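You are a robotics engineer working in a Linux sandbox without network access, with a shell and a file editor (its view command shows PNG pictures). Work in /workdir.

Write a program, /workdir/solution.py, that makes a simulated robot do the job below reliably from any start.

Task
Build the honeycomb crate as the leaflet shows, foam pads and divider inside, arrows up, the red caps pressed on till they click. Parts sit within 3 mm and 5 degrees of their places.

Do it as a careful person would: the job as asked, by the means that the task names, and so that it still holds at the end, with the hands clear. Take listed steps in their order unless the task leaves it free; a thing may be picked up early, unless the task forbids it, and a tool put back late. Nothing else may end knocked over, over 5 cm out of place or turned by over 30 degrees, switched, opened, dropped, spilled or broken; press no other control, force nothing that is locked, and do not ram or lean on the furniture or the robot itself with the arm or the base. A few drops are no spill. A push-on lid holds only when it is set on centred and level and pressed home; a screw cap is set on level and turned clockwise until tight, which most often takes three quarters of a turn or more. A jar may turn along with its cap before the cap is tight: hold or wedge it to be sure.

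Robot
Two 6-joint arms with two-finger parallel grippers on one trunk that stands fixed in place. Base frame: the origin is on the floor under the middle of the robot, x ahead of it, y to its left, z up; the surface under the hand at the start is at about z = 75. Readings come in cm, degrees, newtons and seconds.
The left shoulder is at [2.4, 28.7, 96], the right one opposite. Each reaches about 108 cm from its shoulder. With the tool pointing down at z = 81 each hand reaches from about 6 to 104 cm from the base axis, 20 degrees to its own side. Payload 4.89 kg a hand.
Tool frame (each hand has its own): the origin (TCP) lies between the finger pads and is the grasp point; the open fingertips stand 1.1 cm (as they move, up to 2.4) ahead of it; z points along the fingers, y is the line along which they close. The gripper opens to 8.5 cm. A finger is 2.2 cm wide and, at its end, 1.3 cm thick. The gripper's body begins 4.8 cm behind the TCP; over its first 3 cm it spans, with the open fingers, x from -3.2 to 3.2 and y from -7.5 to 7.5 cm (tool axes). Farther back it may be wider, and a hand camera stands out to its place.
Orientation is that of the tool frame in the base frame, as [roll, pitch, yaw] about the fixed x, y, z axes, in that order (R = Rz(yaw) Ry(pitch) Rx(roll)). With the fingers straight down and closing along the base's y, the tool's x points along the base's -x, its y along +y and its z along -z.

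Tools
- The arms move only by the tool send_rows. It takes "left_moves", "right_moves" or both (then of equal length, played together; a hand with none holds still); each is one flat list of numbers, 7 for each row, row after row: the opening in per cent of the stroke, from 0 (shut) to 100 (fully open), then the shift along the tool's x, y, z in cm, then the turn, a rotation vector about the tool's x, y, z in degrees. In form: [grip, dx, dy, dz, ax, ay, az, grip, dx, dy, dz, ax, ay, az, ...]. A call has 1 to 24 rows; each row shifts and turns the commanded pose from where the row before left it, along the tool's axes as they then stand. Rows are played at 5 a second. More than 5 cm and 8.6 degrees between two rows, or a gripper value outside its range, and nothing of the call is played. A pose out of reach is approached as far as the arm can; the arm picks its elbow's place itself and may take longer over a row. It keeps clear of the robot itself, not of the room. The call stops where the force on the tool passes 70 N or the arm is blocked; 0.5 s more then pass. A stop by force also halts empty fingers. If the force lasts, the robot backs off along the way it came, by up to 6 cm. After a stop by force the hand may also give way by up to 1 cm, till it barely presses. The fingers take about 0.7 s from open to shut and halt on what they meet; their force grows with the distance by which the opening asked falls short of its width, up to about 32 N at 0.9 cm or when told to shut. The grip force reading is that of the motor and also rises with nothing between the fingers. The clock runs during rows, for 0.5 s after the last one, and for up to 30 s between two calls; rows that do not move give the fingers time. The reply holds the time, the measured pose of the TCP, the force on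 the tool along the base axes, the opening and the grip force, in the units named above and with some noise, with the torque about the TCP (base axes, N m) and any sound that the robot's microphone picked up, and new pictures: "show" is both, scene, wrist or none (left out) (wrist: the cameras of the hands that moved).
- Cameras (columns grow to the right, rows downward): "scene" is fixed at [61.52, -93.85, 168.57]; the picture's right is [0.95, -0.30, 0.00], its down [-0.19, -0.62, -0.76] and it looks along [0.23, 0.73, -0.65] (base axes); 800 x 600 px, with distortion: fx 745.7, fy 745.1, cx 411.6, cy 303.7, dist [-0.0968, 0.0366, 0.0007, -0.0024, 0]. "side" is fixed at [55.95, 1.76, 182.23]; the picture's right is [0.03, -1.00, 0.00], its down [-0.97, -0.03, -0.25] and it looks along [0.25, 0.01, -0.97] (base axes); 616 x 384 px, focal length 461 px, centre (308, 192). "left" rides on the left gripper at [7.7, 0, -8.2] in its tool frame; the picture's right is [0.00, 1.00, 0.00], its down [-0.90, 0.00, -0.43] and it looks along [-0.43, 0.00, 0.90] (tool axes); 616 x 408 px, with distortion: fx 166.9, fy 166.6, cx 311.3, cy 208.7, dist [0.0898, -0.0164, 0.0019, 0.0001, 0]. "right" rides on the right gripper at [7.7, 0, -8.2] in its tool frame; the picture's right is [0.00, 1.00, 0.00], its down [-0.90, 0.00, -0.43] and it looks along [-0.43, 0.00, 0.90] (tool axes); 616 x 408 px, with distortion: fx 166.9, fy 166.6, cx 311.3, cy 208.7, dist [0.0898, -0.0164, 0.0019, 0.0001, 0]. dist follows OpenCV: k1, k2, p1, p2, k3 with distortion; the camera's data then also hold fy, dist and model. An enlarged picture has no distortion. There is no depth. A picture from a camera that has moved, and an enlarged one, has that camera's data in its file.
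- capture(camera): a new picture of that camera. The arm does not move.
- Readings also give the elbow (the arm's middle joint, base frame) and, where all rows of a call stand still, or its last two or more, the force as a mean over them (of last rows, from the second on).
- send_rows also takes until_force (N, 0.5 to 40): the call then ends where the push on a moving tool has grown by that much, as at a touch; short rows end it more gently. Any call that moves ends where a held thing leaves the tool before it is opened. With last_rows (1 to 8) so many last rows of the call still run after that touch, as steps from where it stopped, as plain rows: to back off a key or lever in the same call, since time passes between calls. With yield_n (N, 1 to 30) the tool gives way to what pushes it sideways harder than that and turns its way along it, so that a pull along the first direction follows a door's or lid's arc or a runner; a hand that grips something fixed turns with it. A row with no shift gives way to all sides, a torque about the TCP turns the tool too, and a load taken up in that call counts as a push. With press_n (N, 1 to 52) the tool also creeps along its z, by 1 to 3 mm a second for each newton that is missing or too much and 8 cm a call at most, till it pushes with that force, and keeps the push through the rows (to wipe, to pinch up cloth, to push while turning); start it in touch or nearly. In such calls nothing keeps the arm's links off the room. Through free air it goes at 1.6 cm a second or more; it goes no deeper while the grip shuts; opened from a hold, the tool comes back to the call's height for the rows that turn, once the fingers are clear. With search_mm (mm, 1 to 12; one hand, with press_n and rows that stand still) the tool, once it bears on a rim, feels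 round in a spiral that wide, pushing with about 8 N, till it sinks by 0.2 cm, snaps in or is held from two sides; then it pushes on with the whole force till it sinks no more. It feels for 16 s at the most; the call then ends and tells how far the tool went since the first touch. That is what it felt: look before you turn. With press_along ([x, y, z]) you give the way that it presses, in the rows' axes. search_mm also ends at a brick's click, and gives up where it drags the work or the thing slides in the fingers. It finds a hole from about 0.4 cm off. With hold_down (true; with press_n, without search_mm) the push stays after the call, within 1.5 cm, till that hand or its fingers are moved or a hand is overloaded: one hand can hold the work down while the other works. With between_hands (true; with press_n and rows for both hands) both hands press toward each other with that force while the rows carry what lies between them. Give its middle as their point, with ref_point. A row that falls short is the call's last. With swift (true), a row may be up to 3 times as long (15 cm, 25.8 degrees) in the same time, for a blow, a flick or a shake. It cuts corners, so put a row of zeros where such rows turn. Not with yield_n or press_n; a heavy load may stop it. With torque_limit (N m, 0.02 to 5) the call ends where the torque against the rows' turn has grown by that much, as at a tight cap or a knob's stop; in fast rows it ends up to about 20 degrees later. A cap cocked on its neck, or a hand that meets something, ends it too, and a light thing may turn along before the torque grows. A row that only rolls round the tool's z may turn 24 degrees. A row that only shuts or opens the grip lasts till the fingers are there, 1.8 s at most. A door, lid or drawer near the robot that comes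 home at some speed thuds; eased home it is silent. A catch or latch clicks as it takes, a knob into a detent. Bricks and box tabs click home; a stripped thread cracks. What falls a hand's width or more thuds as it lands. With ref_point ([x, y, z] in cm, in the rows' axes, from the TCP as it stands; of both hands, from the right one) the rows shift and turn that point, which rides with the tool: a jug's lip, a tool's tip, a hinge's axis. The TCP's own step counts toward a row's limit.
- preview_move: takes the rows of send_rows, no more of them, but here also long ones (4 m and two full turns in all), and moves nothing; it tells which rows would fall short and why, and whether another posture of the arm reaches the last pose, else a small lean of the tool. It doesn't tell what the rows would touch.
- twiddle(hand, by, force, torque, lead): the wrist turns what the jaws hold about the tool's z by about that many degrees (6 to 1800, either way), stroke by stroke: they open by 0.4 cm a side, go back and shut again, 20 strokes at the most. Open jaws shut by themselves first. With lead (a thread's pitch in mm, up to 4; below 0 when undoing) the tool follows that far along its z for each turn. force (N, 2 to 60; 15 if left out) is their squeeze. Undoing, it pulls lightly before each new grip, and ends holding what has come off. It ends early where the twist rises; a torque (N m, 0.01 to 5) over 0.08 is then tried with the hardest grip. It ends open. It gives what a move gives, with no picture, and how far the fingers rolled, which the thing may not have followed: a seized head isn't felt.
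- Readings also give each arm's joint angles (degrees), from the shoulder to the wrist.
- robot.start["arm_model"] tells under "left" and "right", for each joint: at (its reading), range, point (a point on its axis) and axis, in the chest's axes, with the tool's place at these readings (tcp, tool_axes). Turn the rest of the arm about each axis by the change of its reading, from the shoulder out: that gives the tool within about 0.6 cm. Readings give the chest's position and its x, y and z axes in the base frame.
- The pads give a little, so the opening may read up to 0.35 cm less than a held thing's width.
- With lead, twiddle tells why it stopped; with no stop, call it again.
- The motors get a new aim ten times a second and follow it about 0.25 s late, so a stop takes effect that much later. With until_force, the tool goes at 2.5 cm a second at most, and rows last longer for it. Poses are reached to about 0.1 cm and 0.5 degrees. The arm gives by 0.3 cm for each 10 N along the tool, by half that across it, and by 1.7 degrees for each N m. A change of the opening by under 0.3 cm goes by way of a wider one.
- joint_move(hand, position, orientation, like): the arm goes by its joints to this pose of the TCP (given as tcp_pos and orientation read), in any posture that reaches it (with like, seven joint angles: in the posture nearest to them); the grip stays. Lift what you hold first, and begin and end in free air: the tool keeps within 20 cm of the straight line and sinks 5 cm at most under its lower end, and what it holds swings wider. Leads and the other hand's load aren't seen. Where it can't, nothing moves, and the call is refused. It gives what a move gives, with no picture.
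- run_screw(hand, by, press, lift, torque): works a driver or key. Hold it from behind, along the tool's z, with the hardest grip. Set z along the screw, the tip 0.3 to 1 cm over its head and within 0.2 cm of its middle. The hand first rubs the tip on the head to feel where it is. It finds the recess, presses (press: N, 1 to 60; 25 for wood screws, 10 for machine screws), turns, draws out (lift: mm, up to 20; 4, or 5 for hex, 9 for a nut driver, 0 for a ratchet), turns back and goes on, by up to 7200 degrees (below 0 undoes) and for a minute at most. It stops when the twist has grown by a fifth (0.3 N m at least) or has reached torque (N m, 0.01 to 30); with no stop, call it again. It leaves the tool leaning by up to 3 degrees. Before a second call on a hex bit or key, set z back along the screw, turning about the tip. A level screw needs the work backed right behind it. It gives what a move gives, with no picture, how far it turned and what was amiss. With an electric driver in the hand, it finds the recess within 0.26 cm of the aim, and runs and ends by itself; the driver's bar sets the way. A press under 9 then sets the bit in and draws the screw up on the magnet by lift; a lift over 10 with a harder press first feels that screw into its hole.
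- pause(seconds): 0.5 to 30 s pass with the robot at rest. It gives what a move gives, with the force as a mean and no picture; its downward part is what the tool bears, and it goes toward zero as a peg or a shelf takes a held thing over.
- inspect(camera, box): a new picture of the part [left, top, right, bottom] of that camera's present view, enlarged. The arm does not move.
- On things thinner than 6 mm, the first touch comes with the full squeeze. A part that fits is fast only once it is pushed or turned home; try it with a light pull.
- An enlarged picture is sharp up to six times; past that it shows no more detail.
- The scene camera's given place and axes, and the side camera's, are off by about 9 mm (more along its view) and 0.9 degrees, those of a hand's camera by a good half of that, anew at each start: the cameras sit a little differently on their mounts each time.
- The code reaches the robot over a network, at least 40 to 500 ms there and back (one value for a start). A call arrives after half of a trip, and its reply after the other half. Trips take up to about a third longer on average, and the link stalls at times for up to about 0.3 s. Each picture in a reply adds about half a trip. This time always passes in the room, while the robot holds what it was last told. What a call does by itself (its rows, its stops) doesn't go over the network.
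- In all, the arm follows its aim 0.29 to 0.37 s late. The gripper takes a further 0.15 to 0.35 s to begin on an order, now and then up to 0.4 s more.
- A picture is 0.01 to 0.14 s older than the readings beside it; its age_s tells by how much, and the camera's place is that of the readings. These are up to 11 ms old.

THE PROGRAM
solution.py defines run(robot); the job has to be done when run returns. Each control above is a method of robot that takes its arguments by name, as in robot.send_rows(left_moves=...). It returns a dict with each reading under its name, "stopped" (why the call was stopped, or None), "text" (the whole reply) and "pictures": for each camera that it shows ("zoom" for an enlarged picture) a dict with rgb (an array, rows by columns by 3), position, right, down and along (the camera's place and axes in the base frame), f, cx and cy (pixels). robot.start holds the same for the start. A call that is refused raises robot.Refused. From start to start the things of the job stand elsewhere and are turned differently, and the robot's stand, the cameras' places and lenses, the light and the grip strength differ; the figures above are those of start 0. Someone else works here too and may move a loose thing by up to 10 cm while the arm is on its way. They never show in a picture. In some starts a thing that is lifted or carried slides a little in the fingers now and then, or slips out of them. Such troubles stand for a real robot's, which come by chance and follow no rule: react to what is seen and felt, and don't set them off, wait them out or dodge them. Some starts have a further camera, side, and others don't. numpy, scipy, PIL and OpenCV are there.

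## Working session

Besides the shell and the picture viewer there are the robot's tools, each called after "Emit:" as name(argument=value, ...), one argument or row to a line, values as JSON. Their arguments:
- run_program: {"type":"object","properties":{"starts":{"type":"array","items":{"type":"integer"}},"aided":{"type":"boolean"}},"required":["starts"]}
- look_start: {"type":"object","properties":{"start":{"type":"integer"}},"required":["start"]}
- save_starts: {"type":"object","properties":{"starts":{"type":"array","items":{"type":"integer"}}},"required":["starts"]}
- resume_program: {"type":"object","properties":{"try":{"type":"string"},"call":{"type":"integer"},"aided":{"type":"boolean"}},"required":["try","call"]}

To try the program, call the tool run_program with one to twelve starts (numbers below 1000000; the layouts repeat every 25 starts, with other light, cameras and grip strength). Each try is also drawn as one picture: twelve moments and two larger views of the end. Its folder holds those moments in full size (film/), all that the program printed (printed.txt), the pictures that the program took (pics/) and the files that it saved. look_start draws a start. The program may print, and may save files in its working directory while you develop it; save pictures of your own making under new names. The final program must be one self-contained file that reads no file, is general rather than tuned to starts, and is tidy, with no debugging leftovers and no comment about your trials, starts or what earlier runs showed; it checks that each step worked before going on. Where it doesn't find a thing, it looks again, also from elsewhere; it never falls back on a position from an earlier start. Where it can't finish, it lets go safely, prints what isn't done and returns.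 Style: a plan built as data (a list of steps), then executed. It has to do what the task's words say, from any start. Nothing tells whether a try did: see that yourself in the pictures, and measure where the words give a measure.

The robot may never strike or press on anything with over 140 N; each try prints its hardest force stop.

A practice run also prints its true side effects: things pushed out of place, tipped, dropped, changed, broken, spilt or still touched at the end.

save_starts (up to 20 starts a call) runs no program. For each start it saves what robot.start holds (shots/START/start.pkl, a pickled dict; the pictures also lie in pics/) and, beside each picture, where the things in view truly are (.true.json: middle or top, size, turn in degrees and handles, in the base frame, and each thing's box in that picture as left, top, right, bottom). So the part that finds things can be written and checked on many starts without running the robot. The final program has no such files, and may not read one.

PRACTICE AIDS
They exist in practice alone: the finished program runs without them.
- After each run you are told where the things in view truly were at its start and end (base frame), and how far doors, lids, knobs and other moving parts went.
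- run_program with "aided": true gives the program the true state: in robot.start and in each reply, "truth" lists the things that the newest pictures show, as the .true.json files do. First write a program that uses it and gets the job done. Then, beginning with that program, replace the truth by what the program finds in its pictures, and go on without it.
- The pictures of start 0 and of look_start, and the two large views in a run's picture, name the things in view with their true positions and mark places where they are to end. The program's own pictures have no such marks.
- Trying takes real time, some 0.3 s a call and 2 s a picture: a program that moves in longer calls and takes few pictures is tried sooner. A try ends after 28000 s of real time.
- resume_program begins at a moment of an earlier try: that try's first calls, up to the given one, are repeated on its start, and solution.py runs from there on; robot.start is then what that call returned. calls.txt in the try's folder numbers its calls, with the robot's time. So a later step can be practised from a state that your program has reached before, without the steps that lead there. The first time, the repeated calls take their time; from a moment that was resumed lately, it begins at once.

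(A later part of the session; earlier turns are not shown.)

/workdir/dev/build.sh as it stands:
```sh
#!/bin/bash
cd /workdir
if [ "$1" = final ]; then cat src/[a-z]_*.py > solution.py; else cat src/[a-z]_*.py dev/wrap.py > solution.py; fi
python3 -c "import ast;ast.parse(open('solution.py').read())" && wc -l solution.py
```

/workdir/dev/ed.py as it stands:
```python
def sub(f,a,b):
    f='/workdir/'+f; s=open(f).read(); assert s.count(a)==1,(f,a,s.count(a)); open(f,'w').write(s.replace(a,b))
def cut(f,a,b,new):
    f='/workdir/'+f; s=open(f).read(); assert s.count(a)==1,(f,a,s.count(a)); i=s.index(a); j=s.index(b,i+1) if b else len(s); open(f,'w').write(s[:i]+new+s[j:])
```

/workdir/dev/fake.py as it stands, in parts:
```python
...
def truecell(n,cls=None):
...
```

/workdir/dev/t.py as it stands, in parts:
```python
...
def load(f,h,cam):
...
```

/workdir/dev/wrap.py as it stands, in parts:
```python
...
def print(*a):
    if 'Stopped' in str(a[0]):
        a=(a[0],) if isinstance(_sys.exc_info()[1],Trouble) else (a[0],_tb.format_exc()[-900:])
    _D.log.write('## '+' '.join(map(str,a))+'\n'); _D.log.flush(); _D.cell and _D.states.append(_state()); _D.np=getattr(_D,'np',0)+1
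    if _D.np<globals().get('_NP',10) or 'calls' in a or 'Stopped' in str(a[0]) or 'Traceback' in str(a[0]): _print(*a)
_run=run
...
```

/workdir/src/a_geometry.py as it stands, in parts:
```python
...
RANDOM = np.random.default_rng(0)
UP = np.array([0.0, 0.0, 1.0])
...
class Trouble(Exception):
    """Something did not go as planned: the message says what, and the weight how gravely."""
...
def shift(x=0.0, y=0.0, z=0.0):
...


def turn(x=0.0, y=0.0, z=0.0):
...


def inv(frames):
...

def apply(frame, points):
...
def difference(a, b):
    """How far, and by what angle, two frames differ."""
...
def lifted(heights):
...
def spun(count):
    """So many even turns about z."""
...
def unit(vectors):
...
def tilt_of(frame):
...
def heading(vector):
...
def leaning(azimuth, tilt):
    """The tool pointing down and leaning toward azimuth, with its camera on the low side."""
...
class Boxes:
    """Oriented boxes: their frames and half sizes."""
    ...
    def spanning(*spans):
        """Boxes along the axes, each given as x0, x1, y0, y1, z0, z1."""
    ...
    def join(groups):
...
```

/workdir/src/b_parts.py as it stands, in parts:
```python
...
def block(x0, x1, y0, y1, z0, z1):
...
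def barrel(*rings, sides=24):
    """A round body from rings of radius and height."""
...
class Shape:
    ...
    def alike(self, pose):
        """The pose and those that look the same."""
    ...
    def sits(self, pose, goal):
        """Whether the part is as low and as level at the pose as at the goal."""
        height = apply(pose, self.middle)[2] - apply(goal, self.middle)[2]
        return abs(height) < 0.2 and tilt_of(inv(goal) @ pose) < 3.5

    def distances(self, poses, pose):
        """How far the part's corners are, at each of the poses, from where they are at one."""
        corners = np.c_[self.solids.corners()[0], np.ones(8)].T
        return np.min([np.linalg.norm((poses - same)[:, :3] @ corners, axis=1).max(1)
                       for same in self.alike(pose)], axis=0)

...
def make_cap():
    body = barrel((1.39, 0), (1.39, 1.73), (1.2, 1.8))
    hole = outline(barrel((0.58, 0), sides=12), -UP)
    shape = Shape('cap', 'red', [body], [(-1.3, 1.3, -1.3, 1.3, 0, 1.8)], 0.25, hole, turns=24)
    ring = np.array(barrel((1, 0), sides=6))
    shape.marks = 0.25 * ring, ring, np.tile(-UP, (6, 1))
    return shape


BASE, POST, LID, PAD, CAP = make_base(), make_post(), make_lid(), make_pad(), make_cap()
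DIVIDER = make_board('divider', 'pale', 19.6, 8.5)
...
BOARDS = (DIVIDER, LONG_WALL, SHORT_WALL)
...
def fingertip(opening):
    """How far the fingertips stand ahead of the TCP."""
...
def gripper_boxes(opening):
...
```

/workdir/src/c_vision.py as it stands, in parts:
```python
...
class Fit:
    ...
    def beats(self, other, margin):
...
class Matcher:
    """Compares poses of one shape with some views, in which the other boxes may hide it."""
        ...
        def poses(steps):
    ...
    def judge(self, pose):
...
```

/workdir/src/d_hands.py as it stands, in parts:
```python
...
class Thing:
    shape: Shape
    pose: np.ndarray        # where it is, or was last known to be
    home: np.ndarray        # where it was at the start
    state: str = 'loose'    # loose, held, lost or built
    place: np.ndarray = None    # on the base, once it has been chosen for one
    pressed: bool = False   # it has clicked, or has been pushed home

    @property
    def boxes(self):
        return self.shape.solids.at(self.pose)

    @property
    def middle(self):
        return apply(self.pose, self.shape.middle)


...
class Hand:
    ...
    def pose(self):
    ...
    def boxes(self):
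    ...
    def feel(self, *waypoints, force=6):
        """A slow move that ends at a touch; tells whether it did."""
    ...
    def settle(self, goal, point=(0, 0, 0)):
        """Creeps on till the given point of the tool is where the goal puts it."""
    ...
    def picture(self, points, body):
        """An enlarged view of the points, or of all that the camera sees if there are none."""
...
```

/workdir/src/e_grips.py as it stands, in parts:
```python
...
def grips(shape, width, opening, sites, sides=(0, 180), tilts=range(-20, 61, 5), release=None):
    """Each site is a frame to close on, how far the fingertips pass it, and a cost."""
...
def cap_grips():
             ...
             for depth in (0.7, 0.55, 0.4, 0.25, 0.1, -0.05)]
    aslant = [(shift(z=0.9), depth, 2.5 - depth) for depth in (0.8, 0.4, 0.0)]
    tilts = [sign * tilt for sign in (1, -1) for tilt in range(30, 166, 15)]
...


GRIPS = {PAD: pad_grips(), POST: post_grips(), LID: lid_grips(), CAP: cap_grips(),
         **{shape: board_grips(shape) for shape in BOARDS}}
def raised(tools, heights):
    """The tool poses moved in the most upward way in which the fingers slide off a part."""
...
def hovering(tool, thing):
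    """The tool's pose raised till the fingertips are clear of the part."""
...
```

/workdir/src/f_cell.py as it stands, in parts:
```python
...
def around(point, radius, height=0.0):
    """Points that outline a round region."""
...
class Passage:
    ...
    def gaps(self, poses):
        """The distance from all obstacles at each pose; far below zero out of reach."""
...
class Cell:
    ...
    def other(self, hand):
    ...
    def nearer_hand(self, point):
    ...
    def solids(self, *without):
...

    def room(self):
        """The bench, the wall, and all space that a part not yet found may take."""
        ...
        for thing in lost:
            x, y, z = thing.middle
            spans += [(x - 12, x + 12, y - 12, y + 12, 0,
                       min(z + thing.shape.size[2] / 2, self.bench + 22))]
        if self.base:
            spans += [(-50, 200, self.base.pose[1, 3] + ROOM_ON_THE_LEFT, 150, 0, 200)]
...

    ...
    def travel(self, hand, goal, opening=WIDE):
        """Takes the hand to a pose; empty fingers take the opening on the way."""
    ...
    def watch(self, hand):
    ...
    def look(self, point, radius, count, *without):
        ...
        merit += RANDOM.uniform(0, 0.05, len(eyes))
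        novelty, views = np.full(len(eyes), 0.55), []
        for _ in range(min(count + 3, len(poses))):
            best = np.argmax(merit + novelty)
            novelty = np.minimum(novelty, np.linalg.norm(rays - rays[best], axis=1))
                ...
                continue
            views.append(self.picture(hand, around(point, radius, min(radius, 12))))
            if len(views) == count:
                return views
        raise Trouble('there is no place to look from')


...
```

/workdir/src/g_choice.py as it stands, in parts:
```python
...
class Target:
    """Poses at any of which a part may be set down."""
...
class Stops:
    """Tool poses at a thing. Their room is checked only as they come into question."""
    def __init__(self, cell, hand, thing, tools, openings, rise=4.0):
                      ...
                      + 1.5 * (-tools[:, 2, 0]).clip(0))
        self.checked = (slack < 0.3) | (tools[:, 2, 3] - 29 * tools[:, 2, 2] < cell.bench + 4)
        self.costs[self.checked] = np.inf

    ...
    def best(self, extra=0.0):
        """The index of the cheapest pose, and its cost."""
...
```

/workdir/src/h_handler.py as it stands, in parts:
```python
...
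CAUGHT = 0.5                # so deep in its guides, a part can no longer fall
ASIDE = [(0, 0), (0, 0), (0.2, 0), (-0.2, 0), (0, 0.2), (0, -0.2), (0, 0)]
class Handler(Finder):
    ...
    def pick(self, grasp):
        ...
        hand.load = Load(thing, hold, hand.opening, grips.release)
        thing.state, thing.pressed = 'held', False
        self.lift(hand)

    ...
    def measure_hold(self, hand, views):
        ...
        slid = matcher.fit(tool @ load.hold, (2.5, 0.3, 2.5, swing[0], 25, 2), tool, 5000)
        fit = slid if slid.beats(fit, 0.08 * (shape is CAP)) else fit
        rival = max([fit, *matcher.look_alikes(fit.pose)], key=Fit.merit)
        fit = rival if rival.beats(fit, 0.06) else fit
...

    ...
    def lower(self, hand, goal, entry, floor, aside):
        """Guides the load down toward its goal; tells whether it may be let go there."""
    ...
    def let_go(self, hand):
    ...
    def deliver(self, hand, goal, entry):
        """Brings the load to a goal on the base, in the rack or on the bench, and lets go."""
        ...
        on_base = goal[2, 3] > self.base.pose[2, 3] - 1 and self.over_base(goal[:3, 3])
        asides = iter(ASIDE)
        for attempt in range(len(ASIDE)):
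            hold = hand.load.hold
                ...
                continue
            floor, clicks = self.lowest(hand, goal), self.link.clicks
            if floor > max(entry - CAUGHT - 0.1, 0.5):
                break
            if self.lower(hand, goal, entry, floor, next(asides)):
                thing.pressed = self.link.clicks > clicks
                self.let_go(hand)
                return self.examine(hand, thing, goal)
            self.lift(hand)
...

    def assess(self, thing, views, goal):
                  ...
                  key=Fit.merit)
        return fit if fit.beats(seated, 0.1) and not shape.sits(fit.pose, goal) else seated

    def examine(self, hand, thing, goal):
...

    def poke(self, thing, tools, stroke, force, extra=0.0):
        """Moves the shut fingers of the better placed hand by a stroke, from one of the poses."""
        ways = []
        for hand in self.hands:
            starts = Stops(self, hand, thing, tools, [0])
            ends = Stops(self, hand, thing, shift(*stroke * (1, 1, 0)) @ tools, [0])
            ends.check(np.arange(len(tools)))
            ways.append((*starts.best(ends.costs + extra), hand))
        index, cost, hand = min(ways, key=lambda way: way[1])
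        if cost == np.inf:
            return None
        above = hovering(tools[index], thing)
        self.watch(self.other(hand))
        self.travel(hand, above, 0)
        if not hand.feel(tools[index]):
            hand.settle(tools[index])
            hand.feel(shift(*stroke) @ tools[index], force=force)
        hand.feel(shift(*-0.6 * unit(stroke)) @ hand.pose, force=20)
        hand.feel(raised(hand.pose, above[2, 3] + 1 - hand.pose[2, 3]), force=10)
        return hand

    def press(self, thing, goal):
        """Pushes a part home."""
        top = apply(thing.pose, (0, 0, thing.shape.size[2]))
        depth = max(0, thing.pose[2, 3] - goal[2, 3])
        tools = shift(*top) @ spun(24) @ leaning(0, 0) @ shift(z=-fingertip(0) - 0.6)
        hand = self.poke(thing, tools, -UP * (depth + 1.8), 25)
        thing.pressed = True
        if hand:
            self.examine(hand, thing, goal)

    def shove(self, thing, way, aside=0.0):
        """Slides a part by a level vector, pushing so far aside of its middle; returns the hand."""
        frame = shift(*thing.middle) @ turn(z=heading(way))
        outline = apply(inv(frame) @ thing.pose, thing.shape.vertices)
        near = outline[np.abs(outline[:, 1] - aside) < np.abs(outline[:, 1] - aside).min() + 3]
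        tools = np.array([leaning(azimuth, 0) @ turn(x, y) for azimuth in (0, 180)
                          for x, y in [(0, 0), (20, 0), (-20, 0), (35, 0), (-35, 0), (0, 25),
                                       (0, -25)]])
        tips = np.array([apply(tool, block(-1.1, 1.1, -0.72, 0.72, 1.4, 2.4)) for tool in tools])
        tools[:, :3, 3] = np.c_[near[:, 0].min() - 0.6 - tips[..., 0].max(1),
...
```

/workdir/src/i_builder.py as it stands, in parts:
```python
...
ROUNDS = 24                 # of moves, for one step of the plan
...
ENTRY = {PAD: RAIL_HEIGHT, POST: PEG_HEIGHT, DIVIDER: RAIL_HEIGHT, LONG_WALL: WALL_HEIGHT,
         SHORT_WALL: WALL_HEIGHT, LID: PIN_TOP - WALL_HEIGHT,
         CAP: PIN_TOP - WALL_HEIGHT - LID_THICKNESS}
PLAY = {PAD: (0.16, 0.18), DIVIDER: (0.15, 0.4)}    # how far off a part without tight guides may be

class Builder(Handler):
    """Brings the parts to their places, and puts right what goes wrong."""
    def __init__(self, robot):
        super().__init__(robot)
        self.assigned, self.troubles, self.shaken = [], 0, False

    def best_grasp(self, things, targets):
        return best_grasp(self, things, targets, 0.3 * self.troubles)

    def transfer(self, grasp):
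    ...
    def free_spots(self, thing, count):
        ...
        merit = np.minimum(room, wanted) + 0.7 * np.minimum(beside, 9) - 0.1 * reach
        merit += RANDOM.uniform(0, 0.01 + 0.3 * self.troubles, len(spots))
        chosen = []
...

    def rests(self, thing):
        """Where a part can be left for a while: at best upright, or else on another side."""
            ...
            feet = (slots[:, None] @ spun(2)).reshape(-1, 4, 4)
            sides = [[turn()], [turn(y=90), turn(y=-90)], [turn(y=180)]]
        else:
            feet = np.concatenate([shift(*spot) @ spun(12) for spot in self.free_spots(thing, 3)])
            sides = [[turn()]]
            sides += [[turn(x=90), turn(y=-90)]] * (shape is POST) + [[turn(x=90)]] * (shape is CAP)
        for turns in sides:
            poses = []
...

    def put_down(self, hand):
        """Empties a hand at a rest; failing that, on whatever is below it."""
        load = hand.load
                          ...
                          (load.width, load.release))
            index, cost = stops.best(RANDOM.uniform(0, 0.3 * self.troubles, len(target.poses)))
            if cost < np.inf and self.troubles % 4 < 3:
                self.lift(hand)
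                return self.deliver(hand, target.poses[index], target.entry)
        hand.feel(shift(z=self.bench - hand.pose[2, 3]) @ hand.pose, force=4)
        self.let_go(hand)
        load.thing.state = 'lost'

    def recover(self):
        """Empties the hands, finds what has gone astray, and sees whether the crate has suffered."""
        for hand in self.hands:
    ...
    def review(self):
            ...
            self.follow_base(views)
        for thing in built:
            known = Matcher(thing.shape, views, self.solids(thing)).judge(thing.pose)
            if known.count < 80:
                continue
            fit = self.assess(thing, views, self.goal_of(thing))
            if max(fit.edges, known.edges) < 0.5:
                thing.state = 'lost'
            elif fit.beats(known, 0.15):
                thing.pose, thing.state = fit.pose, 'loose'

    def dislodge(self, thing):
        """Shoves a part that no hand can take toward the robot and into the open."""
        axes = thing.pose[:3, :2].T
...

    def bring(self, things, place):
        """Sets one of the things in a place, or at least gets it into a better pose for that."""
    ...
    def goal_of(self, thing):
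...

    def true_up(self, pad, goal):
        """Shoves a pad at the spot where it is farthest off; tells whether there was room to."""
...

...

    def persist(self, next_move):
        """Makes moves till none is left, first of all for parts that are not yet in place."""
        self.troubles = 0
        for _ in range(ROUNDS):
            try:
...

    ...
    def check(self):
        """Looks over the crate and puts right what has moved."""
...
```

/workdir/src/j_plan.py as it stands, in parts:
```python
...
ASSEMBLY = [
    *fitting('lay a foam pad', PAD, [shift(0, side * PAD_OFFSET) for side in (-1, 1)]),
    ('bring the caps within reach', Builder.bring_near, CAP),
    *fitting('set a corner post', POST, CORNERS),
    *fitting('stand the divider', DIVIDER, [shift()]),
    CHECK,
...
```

```bash
cd /workdir; cp -r src src_025; cat > /tmp/e1.py <<'E'
exec(open('/workdir/dev/ed.py').read())
sub('dev/wrap.py',"or 'calls' in a or","or str(a[0])=='calls' or")
# parts
cut('src/b_parts.py','''        return abs(height) < 0.2 and''','\n\n    def distances','''        return height < 0.35 and tilt_of(inv(goal) @ pose) < max(4, 25 / self.radius)''')
sub('src/b_parts.py','''    ring = np.array(barrel((1, 0), sides=6))
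''','''    shape.core = Boxes.spanning((-0.98, 0.98, -0.98, 0.98, 0, 1.8))
    ring = np.array(barrel((1, 0), sides=6))
''')
# thing
sub('src/d_hands.py','''    pressed: bool = False   # it has clicked, or has been pushed home
''','''    pushes: int = 0         # how often it has been pressed or shoved since it was set down
    fast: bool = False      # it has clicked, or has been felt to be home
''')
# grips
cut('src/e_grips.py','''    aslant = [(shift(z=0.9)''','''\n\n\nGRIPS''','''    aslant = [(shift(z=z), depth, 2.5 - depth + abs(z - 0.9))
              for z in (0.6, 0.9, 1.25) for depth in (0.8, 0.4, 0.1)]
    tilts = [sign * tilt for sign in (1, -1) for tilt in range(30, 180, 8)]
    return [grips(CAP, 2.8, 4.6, above, range(0, 360, 15), range(-10, 51, 5)),
            grips(CAP, 2.8, 4.6, aslant, range(0, 360, 30), tilts)]''')
sub('src/g_choice.py','''        self.checked = (slack < 0.3) | (tools[:, 2, 3] - 29 * tools[:, 2, 2] < cell.bench + 4)
''','''        corners = gripper_boxes(max(openings)).corners().reshape(-1, 3)
        lowest = tools[:, 2, 3] + (tools[:, 2, :3] @ corners[ConvexHull(corners).vertices].T).min(1)
        self.checked = (slack < 0.3) | (lowest < cell.bench + 0.2)
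''')
# cell
sub('src/f_cell.py','''            x, y, z = thing.middle
            spans += [(x - 12, x + 12, y - 12, y + 12, 0,
                       min(z + thing.shape.size[2] / 2, self.bench + 22))]
''','''            x, y, z = thing.middle
            top = min(z + thing.shape.size[2] / 2, self.level(thing.middle) + 2 * thing.shape.radius)
            spans += [(x - 12, x + 12, y - 12, y + 12, 0, min(top, self.bench + 22))]
''')
sub('src/f_cell.py','''    def room(self):''','''    def level(self, point):
        """The height of the highest known thing around a point."""
        corners = Boxes.join(self.solids()).corners().reshape(-1, 3)
        return corners[(np.abs(corners - point)[:, :2] < 14).all(1), 2].max(initial=self.bench)

    def room(self):''')
sub('src/f_cell.py','''        novelty, views = np.full(len(eyes), 0.55), []
''','''        novelty, views = np.full(len(eyes), 0.55), []
        region = around(point, radius, min(radius, 12))
''')
sub('src/f_cell.py','''            views.append(self.picture(hand, around(point, radius, min(radius, 12))))
            if len(views) == count:
                return views
        raise Trouble('there is no place to look from')
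''','''            views.append(self.picture(hand, region))
            if len(views) == count:
                break
        return views if len(views) > 1 else views + [self.picture(arm, region) for arm in self.hands]
''')
# handler
sub('src/h_handler.py',"thing.state, thing.pressed = 'held', False","thing.state, thing.pushes, thing.fast = 'held', 0, False")
sub('src/h_handler.py',"""        fit = slid if slid.beats(fit, 0.08 * (shape is CAP)) else fit
""","""        far = (np.array(difference(fit.pose, slid.pose)) > (0.5, 9)).any()
        fit = slid if (far and slid.beats(fit, 0.08) if shape is CAP else slid.beats(fit, 0)) else fit
""")
sub('src/h_handler.py',"""            floor, clicks = self.lowest(hand, goal), self.link.clicks
""","""            floor = self.lowest(hand, goal)
""")
sub('src/h_handler.py',"""        asides = iter(ASIDE)
""","""        asides, clicks = iter(ASIDE), self.link.clicks
""")
sub('src/h_handler.py',"""            if self.lower(hand, goal, entry, floor, next(asides)):
                thing.pressed = self.link.clicks > clicks
                self.let_go(hand)
""","""            if self.lower(hand, goal, entry, floor, next(asides)) or self.link.clicks > clicks:
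                self.let_go(hand)
                thing.fast = self.link.clicks > clicks
""")
sub('src/h_handler.py',"""        return fit if fit.beats(seated, 0.1) and not shape.sits(fit.pose, goal) else seated
""","""        proud = fit.beats(seated, 0.1) and not (thing.fast or shape.sits(fit.pose, goal))
        return fit if proud else seated
""")
cut('src/h_handler.py','''    def poke(self''',None,'''    def poke(self, thing, tools, stroke, force, extra=0.0):
        """Moves the shut fingers of the better placed hand by a stroke, from one of the poses.

        Returns that hand and how much of the stroke it made, or nothing if neither has room.
        """
        thing.pushes += 1
        ways = []
        for hand in self.hands:
            starts = Stops(self, hand, thing, tools, [0])
            ends = Stops(self, hand, thing, shift(*stroke * (1, 1, 0)) @ tools, [0])
            ends.check(np.arange(len(tools)))
            ways.append((*starts.best(ends.costs + extra), hand))
        index, cost, hand = min(ways, key=lambda way: way[1])
        if cost == np.inf:
            return None, 0.0
        start, above = tools[index], hovering(tools[index], thing)
        self.watch(self.other(hand))
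        self.travel(hand, above, 0)
        if not hand.feel(start):
            hand.settle(start)
            hand.feel(shift(*stroke) @ start, force=force)
        made = (hand.pose - start)[:3, 3] @ unit(stroke)
        hand.feel(shift(*-0.6 * unit(stroke)) @ hand.pose, force=20)
        hand.feel(raised(hand.pose, above[2, 3] + 1 - hand.pose[2, 3]), force=10)
        return hand, made

    def press(self, thing, goal):
        """Pushes a part home, and feels how far down it is then."""
        top = apply(thing.pose, (0, 0, thing.shape.size[2])) + 0.6 * UP
        depth = top[2] - apply(goal, (0, 0, thing.shape.size[2]))[2]
        tools = shift(*top) @ spun(24) @ leaning(0, 0) @ shift(z=-fingertip(0))
        clicks = self.link.clicks
        hand, made = self.poke(thing, tools, -UP * (depth + 1.2), 25)
        if hand:
            thing.fast = self.link.clicks > clicks or abs(made - depth) < 0.3
            self.examine(hand, thing, goal)

    def shove(self, thing, way, aside=0.0):
        """Slides a part by a level vector, pushing so far aside of its middle; returns the hand."""
        frame = shift(*thing.middle) @ turn(z=heading(way))
        outline = apply(inv(frame) @ thing.pose, thing.shape.vertices)
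        near = outline[np.abs(outline[:, 1] - aside) < np.abs(outline[:, 1] - aside).min() + 3]
        face = near[near[:, 0] < near[:, 0].min() + 0.6]
        tools = np.array([leaning(azimuth, 0) @ turn(x, y) for azimuth in (0, 180)
                          for x, y in [(0, 0), (20, 0), (-20, 0), (35, 0), (-35, 0), (0, 25),
                                       (0, -25)]])
        tips = np.array([apply(tool, block(-1.1, 1.1, -0.72, 0.72, 1.4, 2.4)) for tool in tools])
        tools[:, :3, 3] = np.c_[face[:, 0].min() - 0.6 - tips[..., 0].max(1),
                                aside - tips[..., 1].mean(1), -tips[..., 2].min(1)]
        top = face[:, 2].max()
        levels = np.linspace(max(outline[:, 2].min() + 0.35, top - 1.65), top - 0.15, 4)
        tools = (frame @ lifted(levels)[:, None] @ tools).reshape(-1, 4, 4)
        hand, _ = self.poke(thing, tools, way + 0.6 * unit(way), 8, np.repeat(levels, len(tips)))
        if hand:
            thing.pose = shift(*way) @ thing.pose
        return hand


''')
# builder
sub('src/i_builder.py',"PLAY = {PAD: (0.16, 0.18), DIVIDER: (0.15, 0.4)}    # how far off a part without tight guides may be",
 "PLAY = {PAD: (0.16, 0.18), DIVIDER: (0.2, 0.6)}     # how far off a part that can slide may be\nTIPPED = {POST: [[turn(x=90), turn(y=-90)]],        # other ways than upright to leave a part\n          CAP: [[turn(y=angle), turn(y=-angle)] for angle in (20, 36, 90, 108)],\n          **dict.fromkeys(BOARDS, [[turn(y=90), turn(y=-90)], [turn(y=180)]])}")
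sub('src/i_builder.py',"""            sides = [[turn()], [turn(y=90), turn(y=-90)], [turn(y=180)]]
""","")
sub('src/i_builder.py',"""            sides = [[turn()]]
            sides += [[turn(x=90), turn(y=-90)]] * (shape is POST) + [[turn(x=90)]] * (shape is CAP)
        for turns in sides:""","""        for turns in [[turn()], *TIPPED.get(shape, [])]:""")
sub('src/i_builder.py',"""        self.assigned, self.troubles, self.shaken = [], 0, False

    def best_grasp(self, things, targets):
        return best_grasp(self, things, targets, 0.3 * self.troubles)
""","""        self.assigned, self.troubles, self.moves, self.shaken = [], 0, 0, False

    @property
    def chance(self):
        \"\"\"How freely to choose: the longer a step takes, the more other ways are tried.\"\"\"
        return 0.3 * self.troubles + 0.2 * max(0, self.moves - 3)

    def best_grasp(self, things, targets):
        for cap in things * (things[0].shape is CAP):
            outward = cap.middle - self.nearer_hand(cap.middle).shoulder
            outward = apply(turn(z=RANDOM.normal(0, 30 * self.chance)), outward * (1, 1, 0))
            spins = cap.pose @ spun(360)
            way = -UP if abs(cap.pose[2, 2]) < 0.9 else outward
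            cap.pose = spins[np.argmax(spins[:, :3, 0] @ way)]
        return best_grasp(self, things, targets, self.chance)
""")
sub('src/i_builder.py',"0.01 + 0.3 * self.troubles, len(spots)","0.01 + self.chance, len(spots)")
sub('src/i_builder.py',"RANDOM.uniform(0, 0.3 * self.troubles, len(target.poses))","RANDOM.uniform(0, self.chance, len(target.poses))")
sub('src/i_builder.py',"""                return self.deliver(hand, target.poses[index], target.entry)
        hand.feel(shift(z=self.bench - hand.pose[2, 3]) @ hand.pose, force=4)
        self.let_go(hand)
        load.thing.state = 'lost'
""","""                self.deliver(hand, target.poses[index], target.entry)
                break
        else:
            hand.feel(shift(z=self.bench - hand.pose[2, 3]) @ hand.pose, force=4)
            self.let_go(hand)
        load.thing.state = 'lost'
""")
sub('src/i_builder.py','''"""Empties a hand at a rest; failing that, on whatever is below it."""''','''"""Leaves the load at a rest, or else on whatever is below it, to be looked at afresh."""''')
cut('src/i_builder.py','''        for thing in built:
            known =''','''\n    def dislodge''','''        for thing in built:
            matcher = Matcher(thing.shape, views, self.solids(thing))
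            fit = matcher.fit(thing.pose, (0.3, 0.3, 0.2, 1, 1, 1), tries=300)
            if fit.count > 100 and fit.edges < 0.6:
                thing.state, thing.fast = 'lost', False
            elif fit.count > 100 and thing.shape in PLAY:
                fit = matcher.fit(thing.pose, (0.6, 0.6, 0, 0, 0, 4), tries=500)
                if fit.beats(matcher.judge(thing.pose), 0.15):
                    thing.pose, thing.state, thing.pushes = fit.pose, 'loose', 0
''')
cut('src/i_builder.py','''    def true_up(''','''    def persist(''','''    def true_up(self, thing, goal):
        """Shoves a pad or the divider at the spot where it is farthest off."""
        ends = np.array([(5, 0, 0), (-5, 0, 0)])
        (along, first, _), (_, second, _) = apply(inv(goal) @ thing.pose, ends) - ends
        errors = [(along, 0, 0)] + [(first, 1, 5), (second, 1, -5)] * (thing.shape is PAD)
        off, axis, spot = max(errors, key=lambda error: abs(error[0]))
        hand = self.shove(thing, -off * goal[:3, axis], spot * np.sign(off))
        if hand:
            self.examine(hand, thing, goal)

    def advance(self, thing):
        """Does the next thing that a part needs to sit in its place."""
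        shape, goal = thing.shape, self.goal_of(thing)
        off = np.abs(apply(inv(goal), thing.middle) - shape.middle)
        askew = difference(goal, thing.pose)[1] * (shape is not CAP)
        leeway = 1 + 0.25 * min(thing.pushes, 3)
        down = thing.fast or shape is not CAP and shape.sits(thing.pose, goal)
        centred = (off[:2] < leeway * np.array(PLAY.get(shape, 0.6))).all() and askew < 2 + leeway
        guided = off[:2].max() < 0.6 and off[2] < ENTRY[shape] - CAUGHT and tilt_of(thing.pose) < 15
        if down and (centred or shape not in PLAY and guided and askew < 15):
            thing.state = 'built'
        elif down and shape in PLAY and off.max() < 3 and askew < 25 and thing.pushes < 6:
            self.true_up(thing, goal)
        elif guided and shape is not PAD and not thing.pushes:
            self.press(thing, goal)
        else:
            self.bring([thing], thing.place)

''')
sub('src/i_builder.py',"        for _ in range(ROUNDS):","        for self.moves in range(ROUNDS):")
E
python3 /tmp/e1.py && dev/build.sh; cat dev/t.py | head -30; grep -n "pressed" src/*.py dev/*.py
```

```text
2208 solution.py
import sys,glob,pickle,time
src=''.join(open(f).read() for f in sorted(glob.glob('/workdir/src/[a-z]_*.py')))
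exec(compile(src,'sol','exec'),globals())
np.set_printoptions(precision=3,suppress=True,linewidth=170)
def tool_of(st,h):
    T=np.eye(4); T[:3,3]=st[h+'_tcp_pos']; T[:3,:3]=Rotation.from_euler('xyz',st[h+'_orientation'],degrees=True).as_matrix(); return T
def load(f,h,cam):
    d=pickle.load(open(f,'rb')); st=d['state']
    body=Boxes.join([gripper_boxes(st[k+'_width']).at(tool_of(st,k)) for k in ('left','right')])
    v=View(d['pic'],cam,tool_of(st,h),body); v.st=st; v.raw=d['pic']['rgb']; return v
def overlay(m,pose,i=0,sc=2,shade=True):
    v=m.views[i]; im=(np.clip(v.rgb,0,1)**.8*255).astype(np.uint8)[:,:,::-1].copy()
    im=cv2.resize(im,None,fx=sc,fy=sc,interpolation=cv2.INTER_CUBIC)
    shape=m.shape; local=(inv(v.pose)@pose)[None].astype(np.float32)
    seen=m.sight(v,m.depths[i],local,shape.points)[2][0]&m.contours(local,...)[0]
    seen[seen]=~shape.hides(inv(local[0])[:3,3],shape.points[seen])
    pts,edges,normals,n=m.matches(v,m.depths[i],pose,2)
    ok={tuple(p) for p,e,nn in zip(pts,edges,normals) if abs((v.project(apply(pose,[p]))[0]-e)@nn)<1.6}
    for p,q in zip(shape.points[seen],v.project(apply(pose,shape.points[seen]))):
        cv2.circle(im,tuple(int(x) for x in ((q+.5)*sc-.5)*16),int(16*max(1,sc*.6)),(0,255,0) if tuple(p) in ok else (255,0,255),-1,cv2.LINE_AA,4)
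    if shade:
        d=cv2.resize(m.depths[i],None,fx=sc,fy=sc,interpolation=cv2.INTER_NEAREST)[:im.shape[0],:im.shape[1]]
        cs,_=cv2.findContours((d<1000).astype(np.uint8),cv2.RETR_LIST,cv2.CHAIN_APPROX_SIMPLE); cv2.drawContours(im,cs,-1,(255,255,0),1)
    return im
def sheet(ims,nc,out='/tmp/m2.png',names=None):
    h=max(i.shape[0] for i in ims); w=max(i.shape[1] for i in ims)
    c=np.zeros(((len(ims)+nc-1)//nc*h,nc*w,3),np.uint8)
    for k,i in enumerate(ims):
        y,x=k//nc*h,k%nc*w; c[y:y+i.shape[0],x:x+i.shape[1]]=i
        if names: cv2.putText(c,names[k],(x+4,y+14),0,.5,(0,255,255),1)
src/d_hands.py:14:    pushes: int = 0         # how often it has been pressed or shoved since it was set down
```

```bash
cd /workdir; cat > /tmp/e2.py <<'E'
exec(open('/workdir/dev/ed.py').read())
sub('src/i_builder.py',"PLAY = {PAD: (0.16, 0.18), DIVIDER: (0.2, 0.6)}     # how far off a part that can slide may be",
"PLAY = {PAD: (0.16, 0.18, 2.5), DIVIDER: (0.2, 0.6, 6)}     # along, across and askew\nGUIDED_PLAY = 0.6, 0.6, 6   # a part that looks no farther off is held in place by its guides")
cut('src/i_builder.py',"        leeway = 1 +","            thing.state = 'built'","""        play = np.array(PLAY.get(shape, GUIDED_PLAY)) * (1 + 0.25 * min(thing.pushes, 3))
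        down = thing.fast or shape is not CAP and shape.sits(thing.pose, goal)
        guided = off[:2].max() < 0.6 and off[2] < ENTRY[shape] - CAUGHT and tilt_of(thing.pose) < 15
        if down and (np.r_[off[:2], askew] < play).all():
""")
E
python3 /tmp/e2.py; cat > /tmp/c1.py <<'E'
exec(open('/workdir/dev/t.py').read()); exec(open('/workdir/dev/fake.py').read())
rng=np.random.default_rng(int(sys.argv[1]))
print([len(g.tools) for g in GRIPS[CAP]])
for trial in range(int(sys.argv[2])):
    c=truecell(0); t0=time.time()
    for title,act,*a in ASSEMBLY[:-5]:
        if act is Builder.fit_part:
            t=[t for t in c.things if t.shape is a[0] and t.place is None][0]; t.place=a[1]; t.pose=c.base.pose@a[1]; t.state='built'
    caps=[t for t in c.things if t.shape is CAP]
    for t,p in zip(caps[1:],((72,28),(76,25),(79,31))): t.pose=shift(*p,75)
    t=caps[0]; place=ASSEMBLY[-5+trial%4][3]
    while True:
        x,y=rng.uniform((65,-15),(98,38)); tilt=rng.choice([86,86,180])
        side=turn(z=rng.uniform(0,360))@turn(y=tilt)@turn(z=rng.uniform(0,360))
        t.pose=shift(x,y,75-apply(side,CAP.vertices)[:,2].min())@side
        if t.boxes.gaps(Boxes.join(c.solids(t)))[0]>0: break
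    out=[f'({x:.0f},{y:.0f}) {tilt}:']
    for c.moves in range(5):
        poses=CAP.alike(c.base.pose@place); entry=ENTRY[CAP]
        g=c.best_grasp([t],[Target(poses,entry,d) for d in (0,entry-CAUGHT-.15)])
        if g: out.append(f'ON {g.hand.side[0]} {g.cost:.1f} {180-tilt_of(t.pose@g.tool):.0f}>{180-tilt_of(g.goal@g.tool):.0f}'); break
        g=c.best_grasp([t],c.rests(t))
        if not g: out.append('NONE'); break
        a=tilt_of(g.goal); out.append(f'{g.hand.side[0]}{g.cost:.1f} {180-tilt_of(t.pose@g.tool):.0f}>{180-tilt_of(g.goal@g.tool):.0f} to {a:.0f}@({g.goal[0,3]:.0f},{g.goal[1,3]:.0f});')
        side=turn(z=heading(g.goal[:3,2]))@turn(y=0 if a<50 else 86)
        t.pose=shift(*g.goal[:2,3],75-apply(side,CAP.vertices)[:,2].min())@side
    print(*out,f'{time.time()-t0:.0f}s',flush=True)
E
python3 /tmp/c1.py 1 10 > /tmp/o1 2>&1 & python3 /tmp/c1.py 2 10 > /tmp/o2 2>&1; wait; cat /tmp/o1 /tmp/o2
```

```text
[1872, 4104]
(82,35) 86: ON l 7.5 24>62 1s
(66,25) 180: l6.7 38>52 to 90@(72,43); l3.3 24>20 to 90@(72,42); l5.6 16>66 to 36@(72,44); ON l 3.3 15>15 3s
(97,36) 180: l6.8 38>52 to 90@(72,41); l4.9 16>66 to 36@(72,44); ON l 3.7 15>15 2s
(86,26) 180: l6.8 38>52 to 90@(72,43); l3.3 24>20 to 90@(72,41); l5.1 16>66 to 36@(72,41); ON l 3.6 10>10 3s
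(93,16) 86: ON l 6.0 46>40 1s
(88,27) 180: l6.8 38>52 to 90@(72,42); l3.2 24>20 to 90@(72,41); l5.1 16>66 to 36@(72,41); ON l 2.0 5>5 4s
(89,29) 180: l6.7 38>52 to 90@(72,41); l5.1 16>66 to 36@(72,41); ON l 2.3 5>5 2s
(92,36) 86: l5.6 0>66 to 20@(71,42); ON l 3.7 10>10 2s
(95,7) 86: NONE 1s
(95,29) 86: l5.6 0>50 to 36@(72,38); ON l 1.3 0>0 2s
[1872, 4104]
(89,-5) 180: NONE 1s
(91,2) 86: NONE 1s
(88,-9) 86: NONE 1s
(87,30) 86: ON l 8.6 24>62 5s
(85,29) 180: l6.7 38>52 to 90@(72,42); l5.6 16>66 to 36@(72,44); ON l 3.3 15>15 2s
(88,9) 86: NONE 1s
(78,37) 180: l6.4 38>52 to 90@(72,42); l5.6 16>66 to 36@(72,43); ON l 2.5 10>10 2s
(90,15) 180: NONE 1s
(72,22) 86: NONE 2s
(75,34) 86: ON l 6.8 32>54 1s
```

```bash
cd /workdir; dev/build.sh
```

```text
2208 solution.py
```

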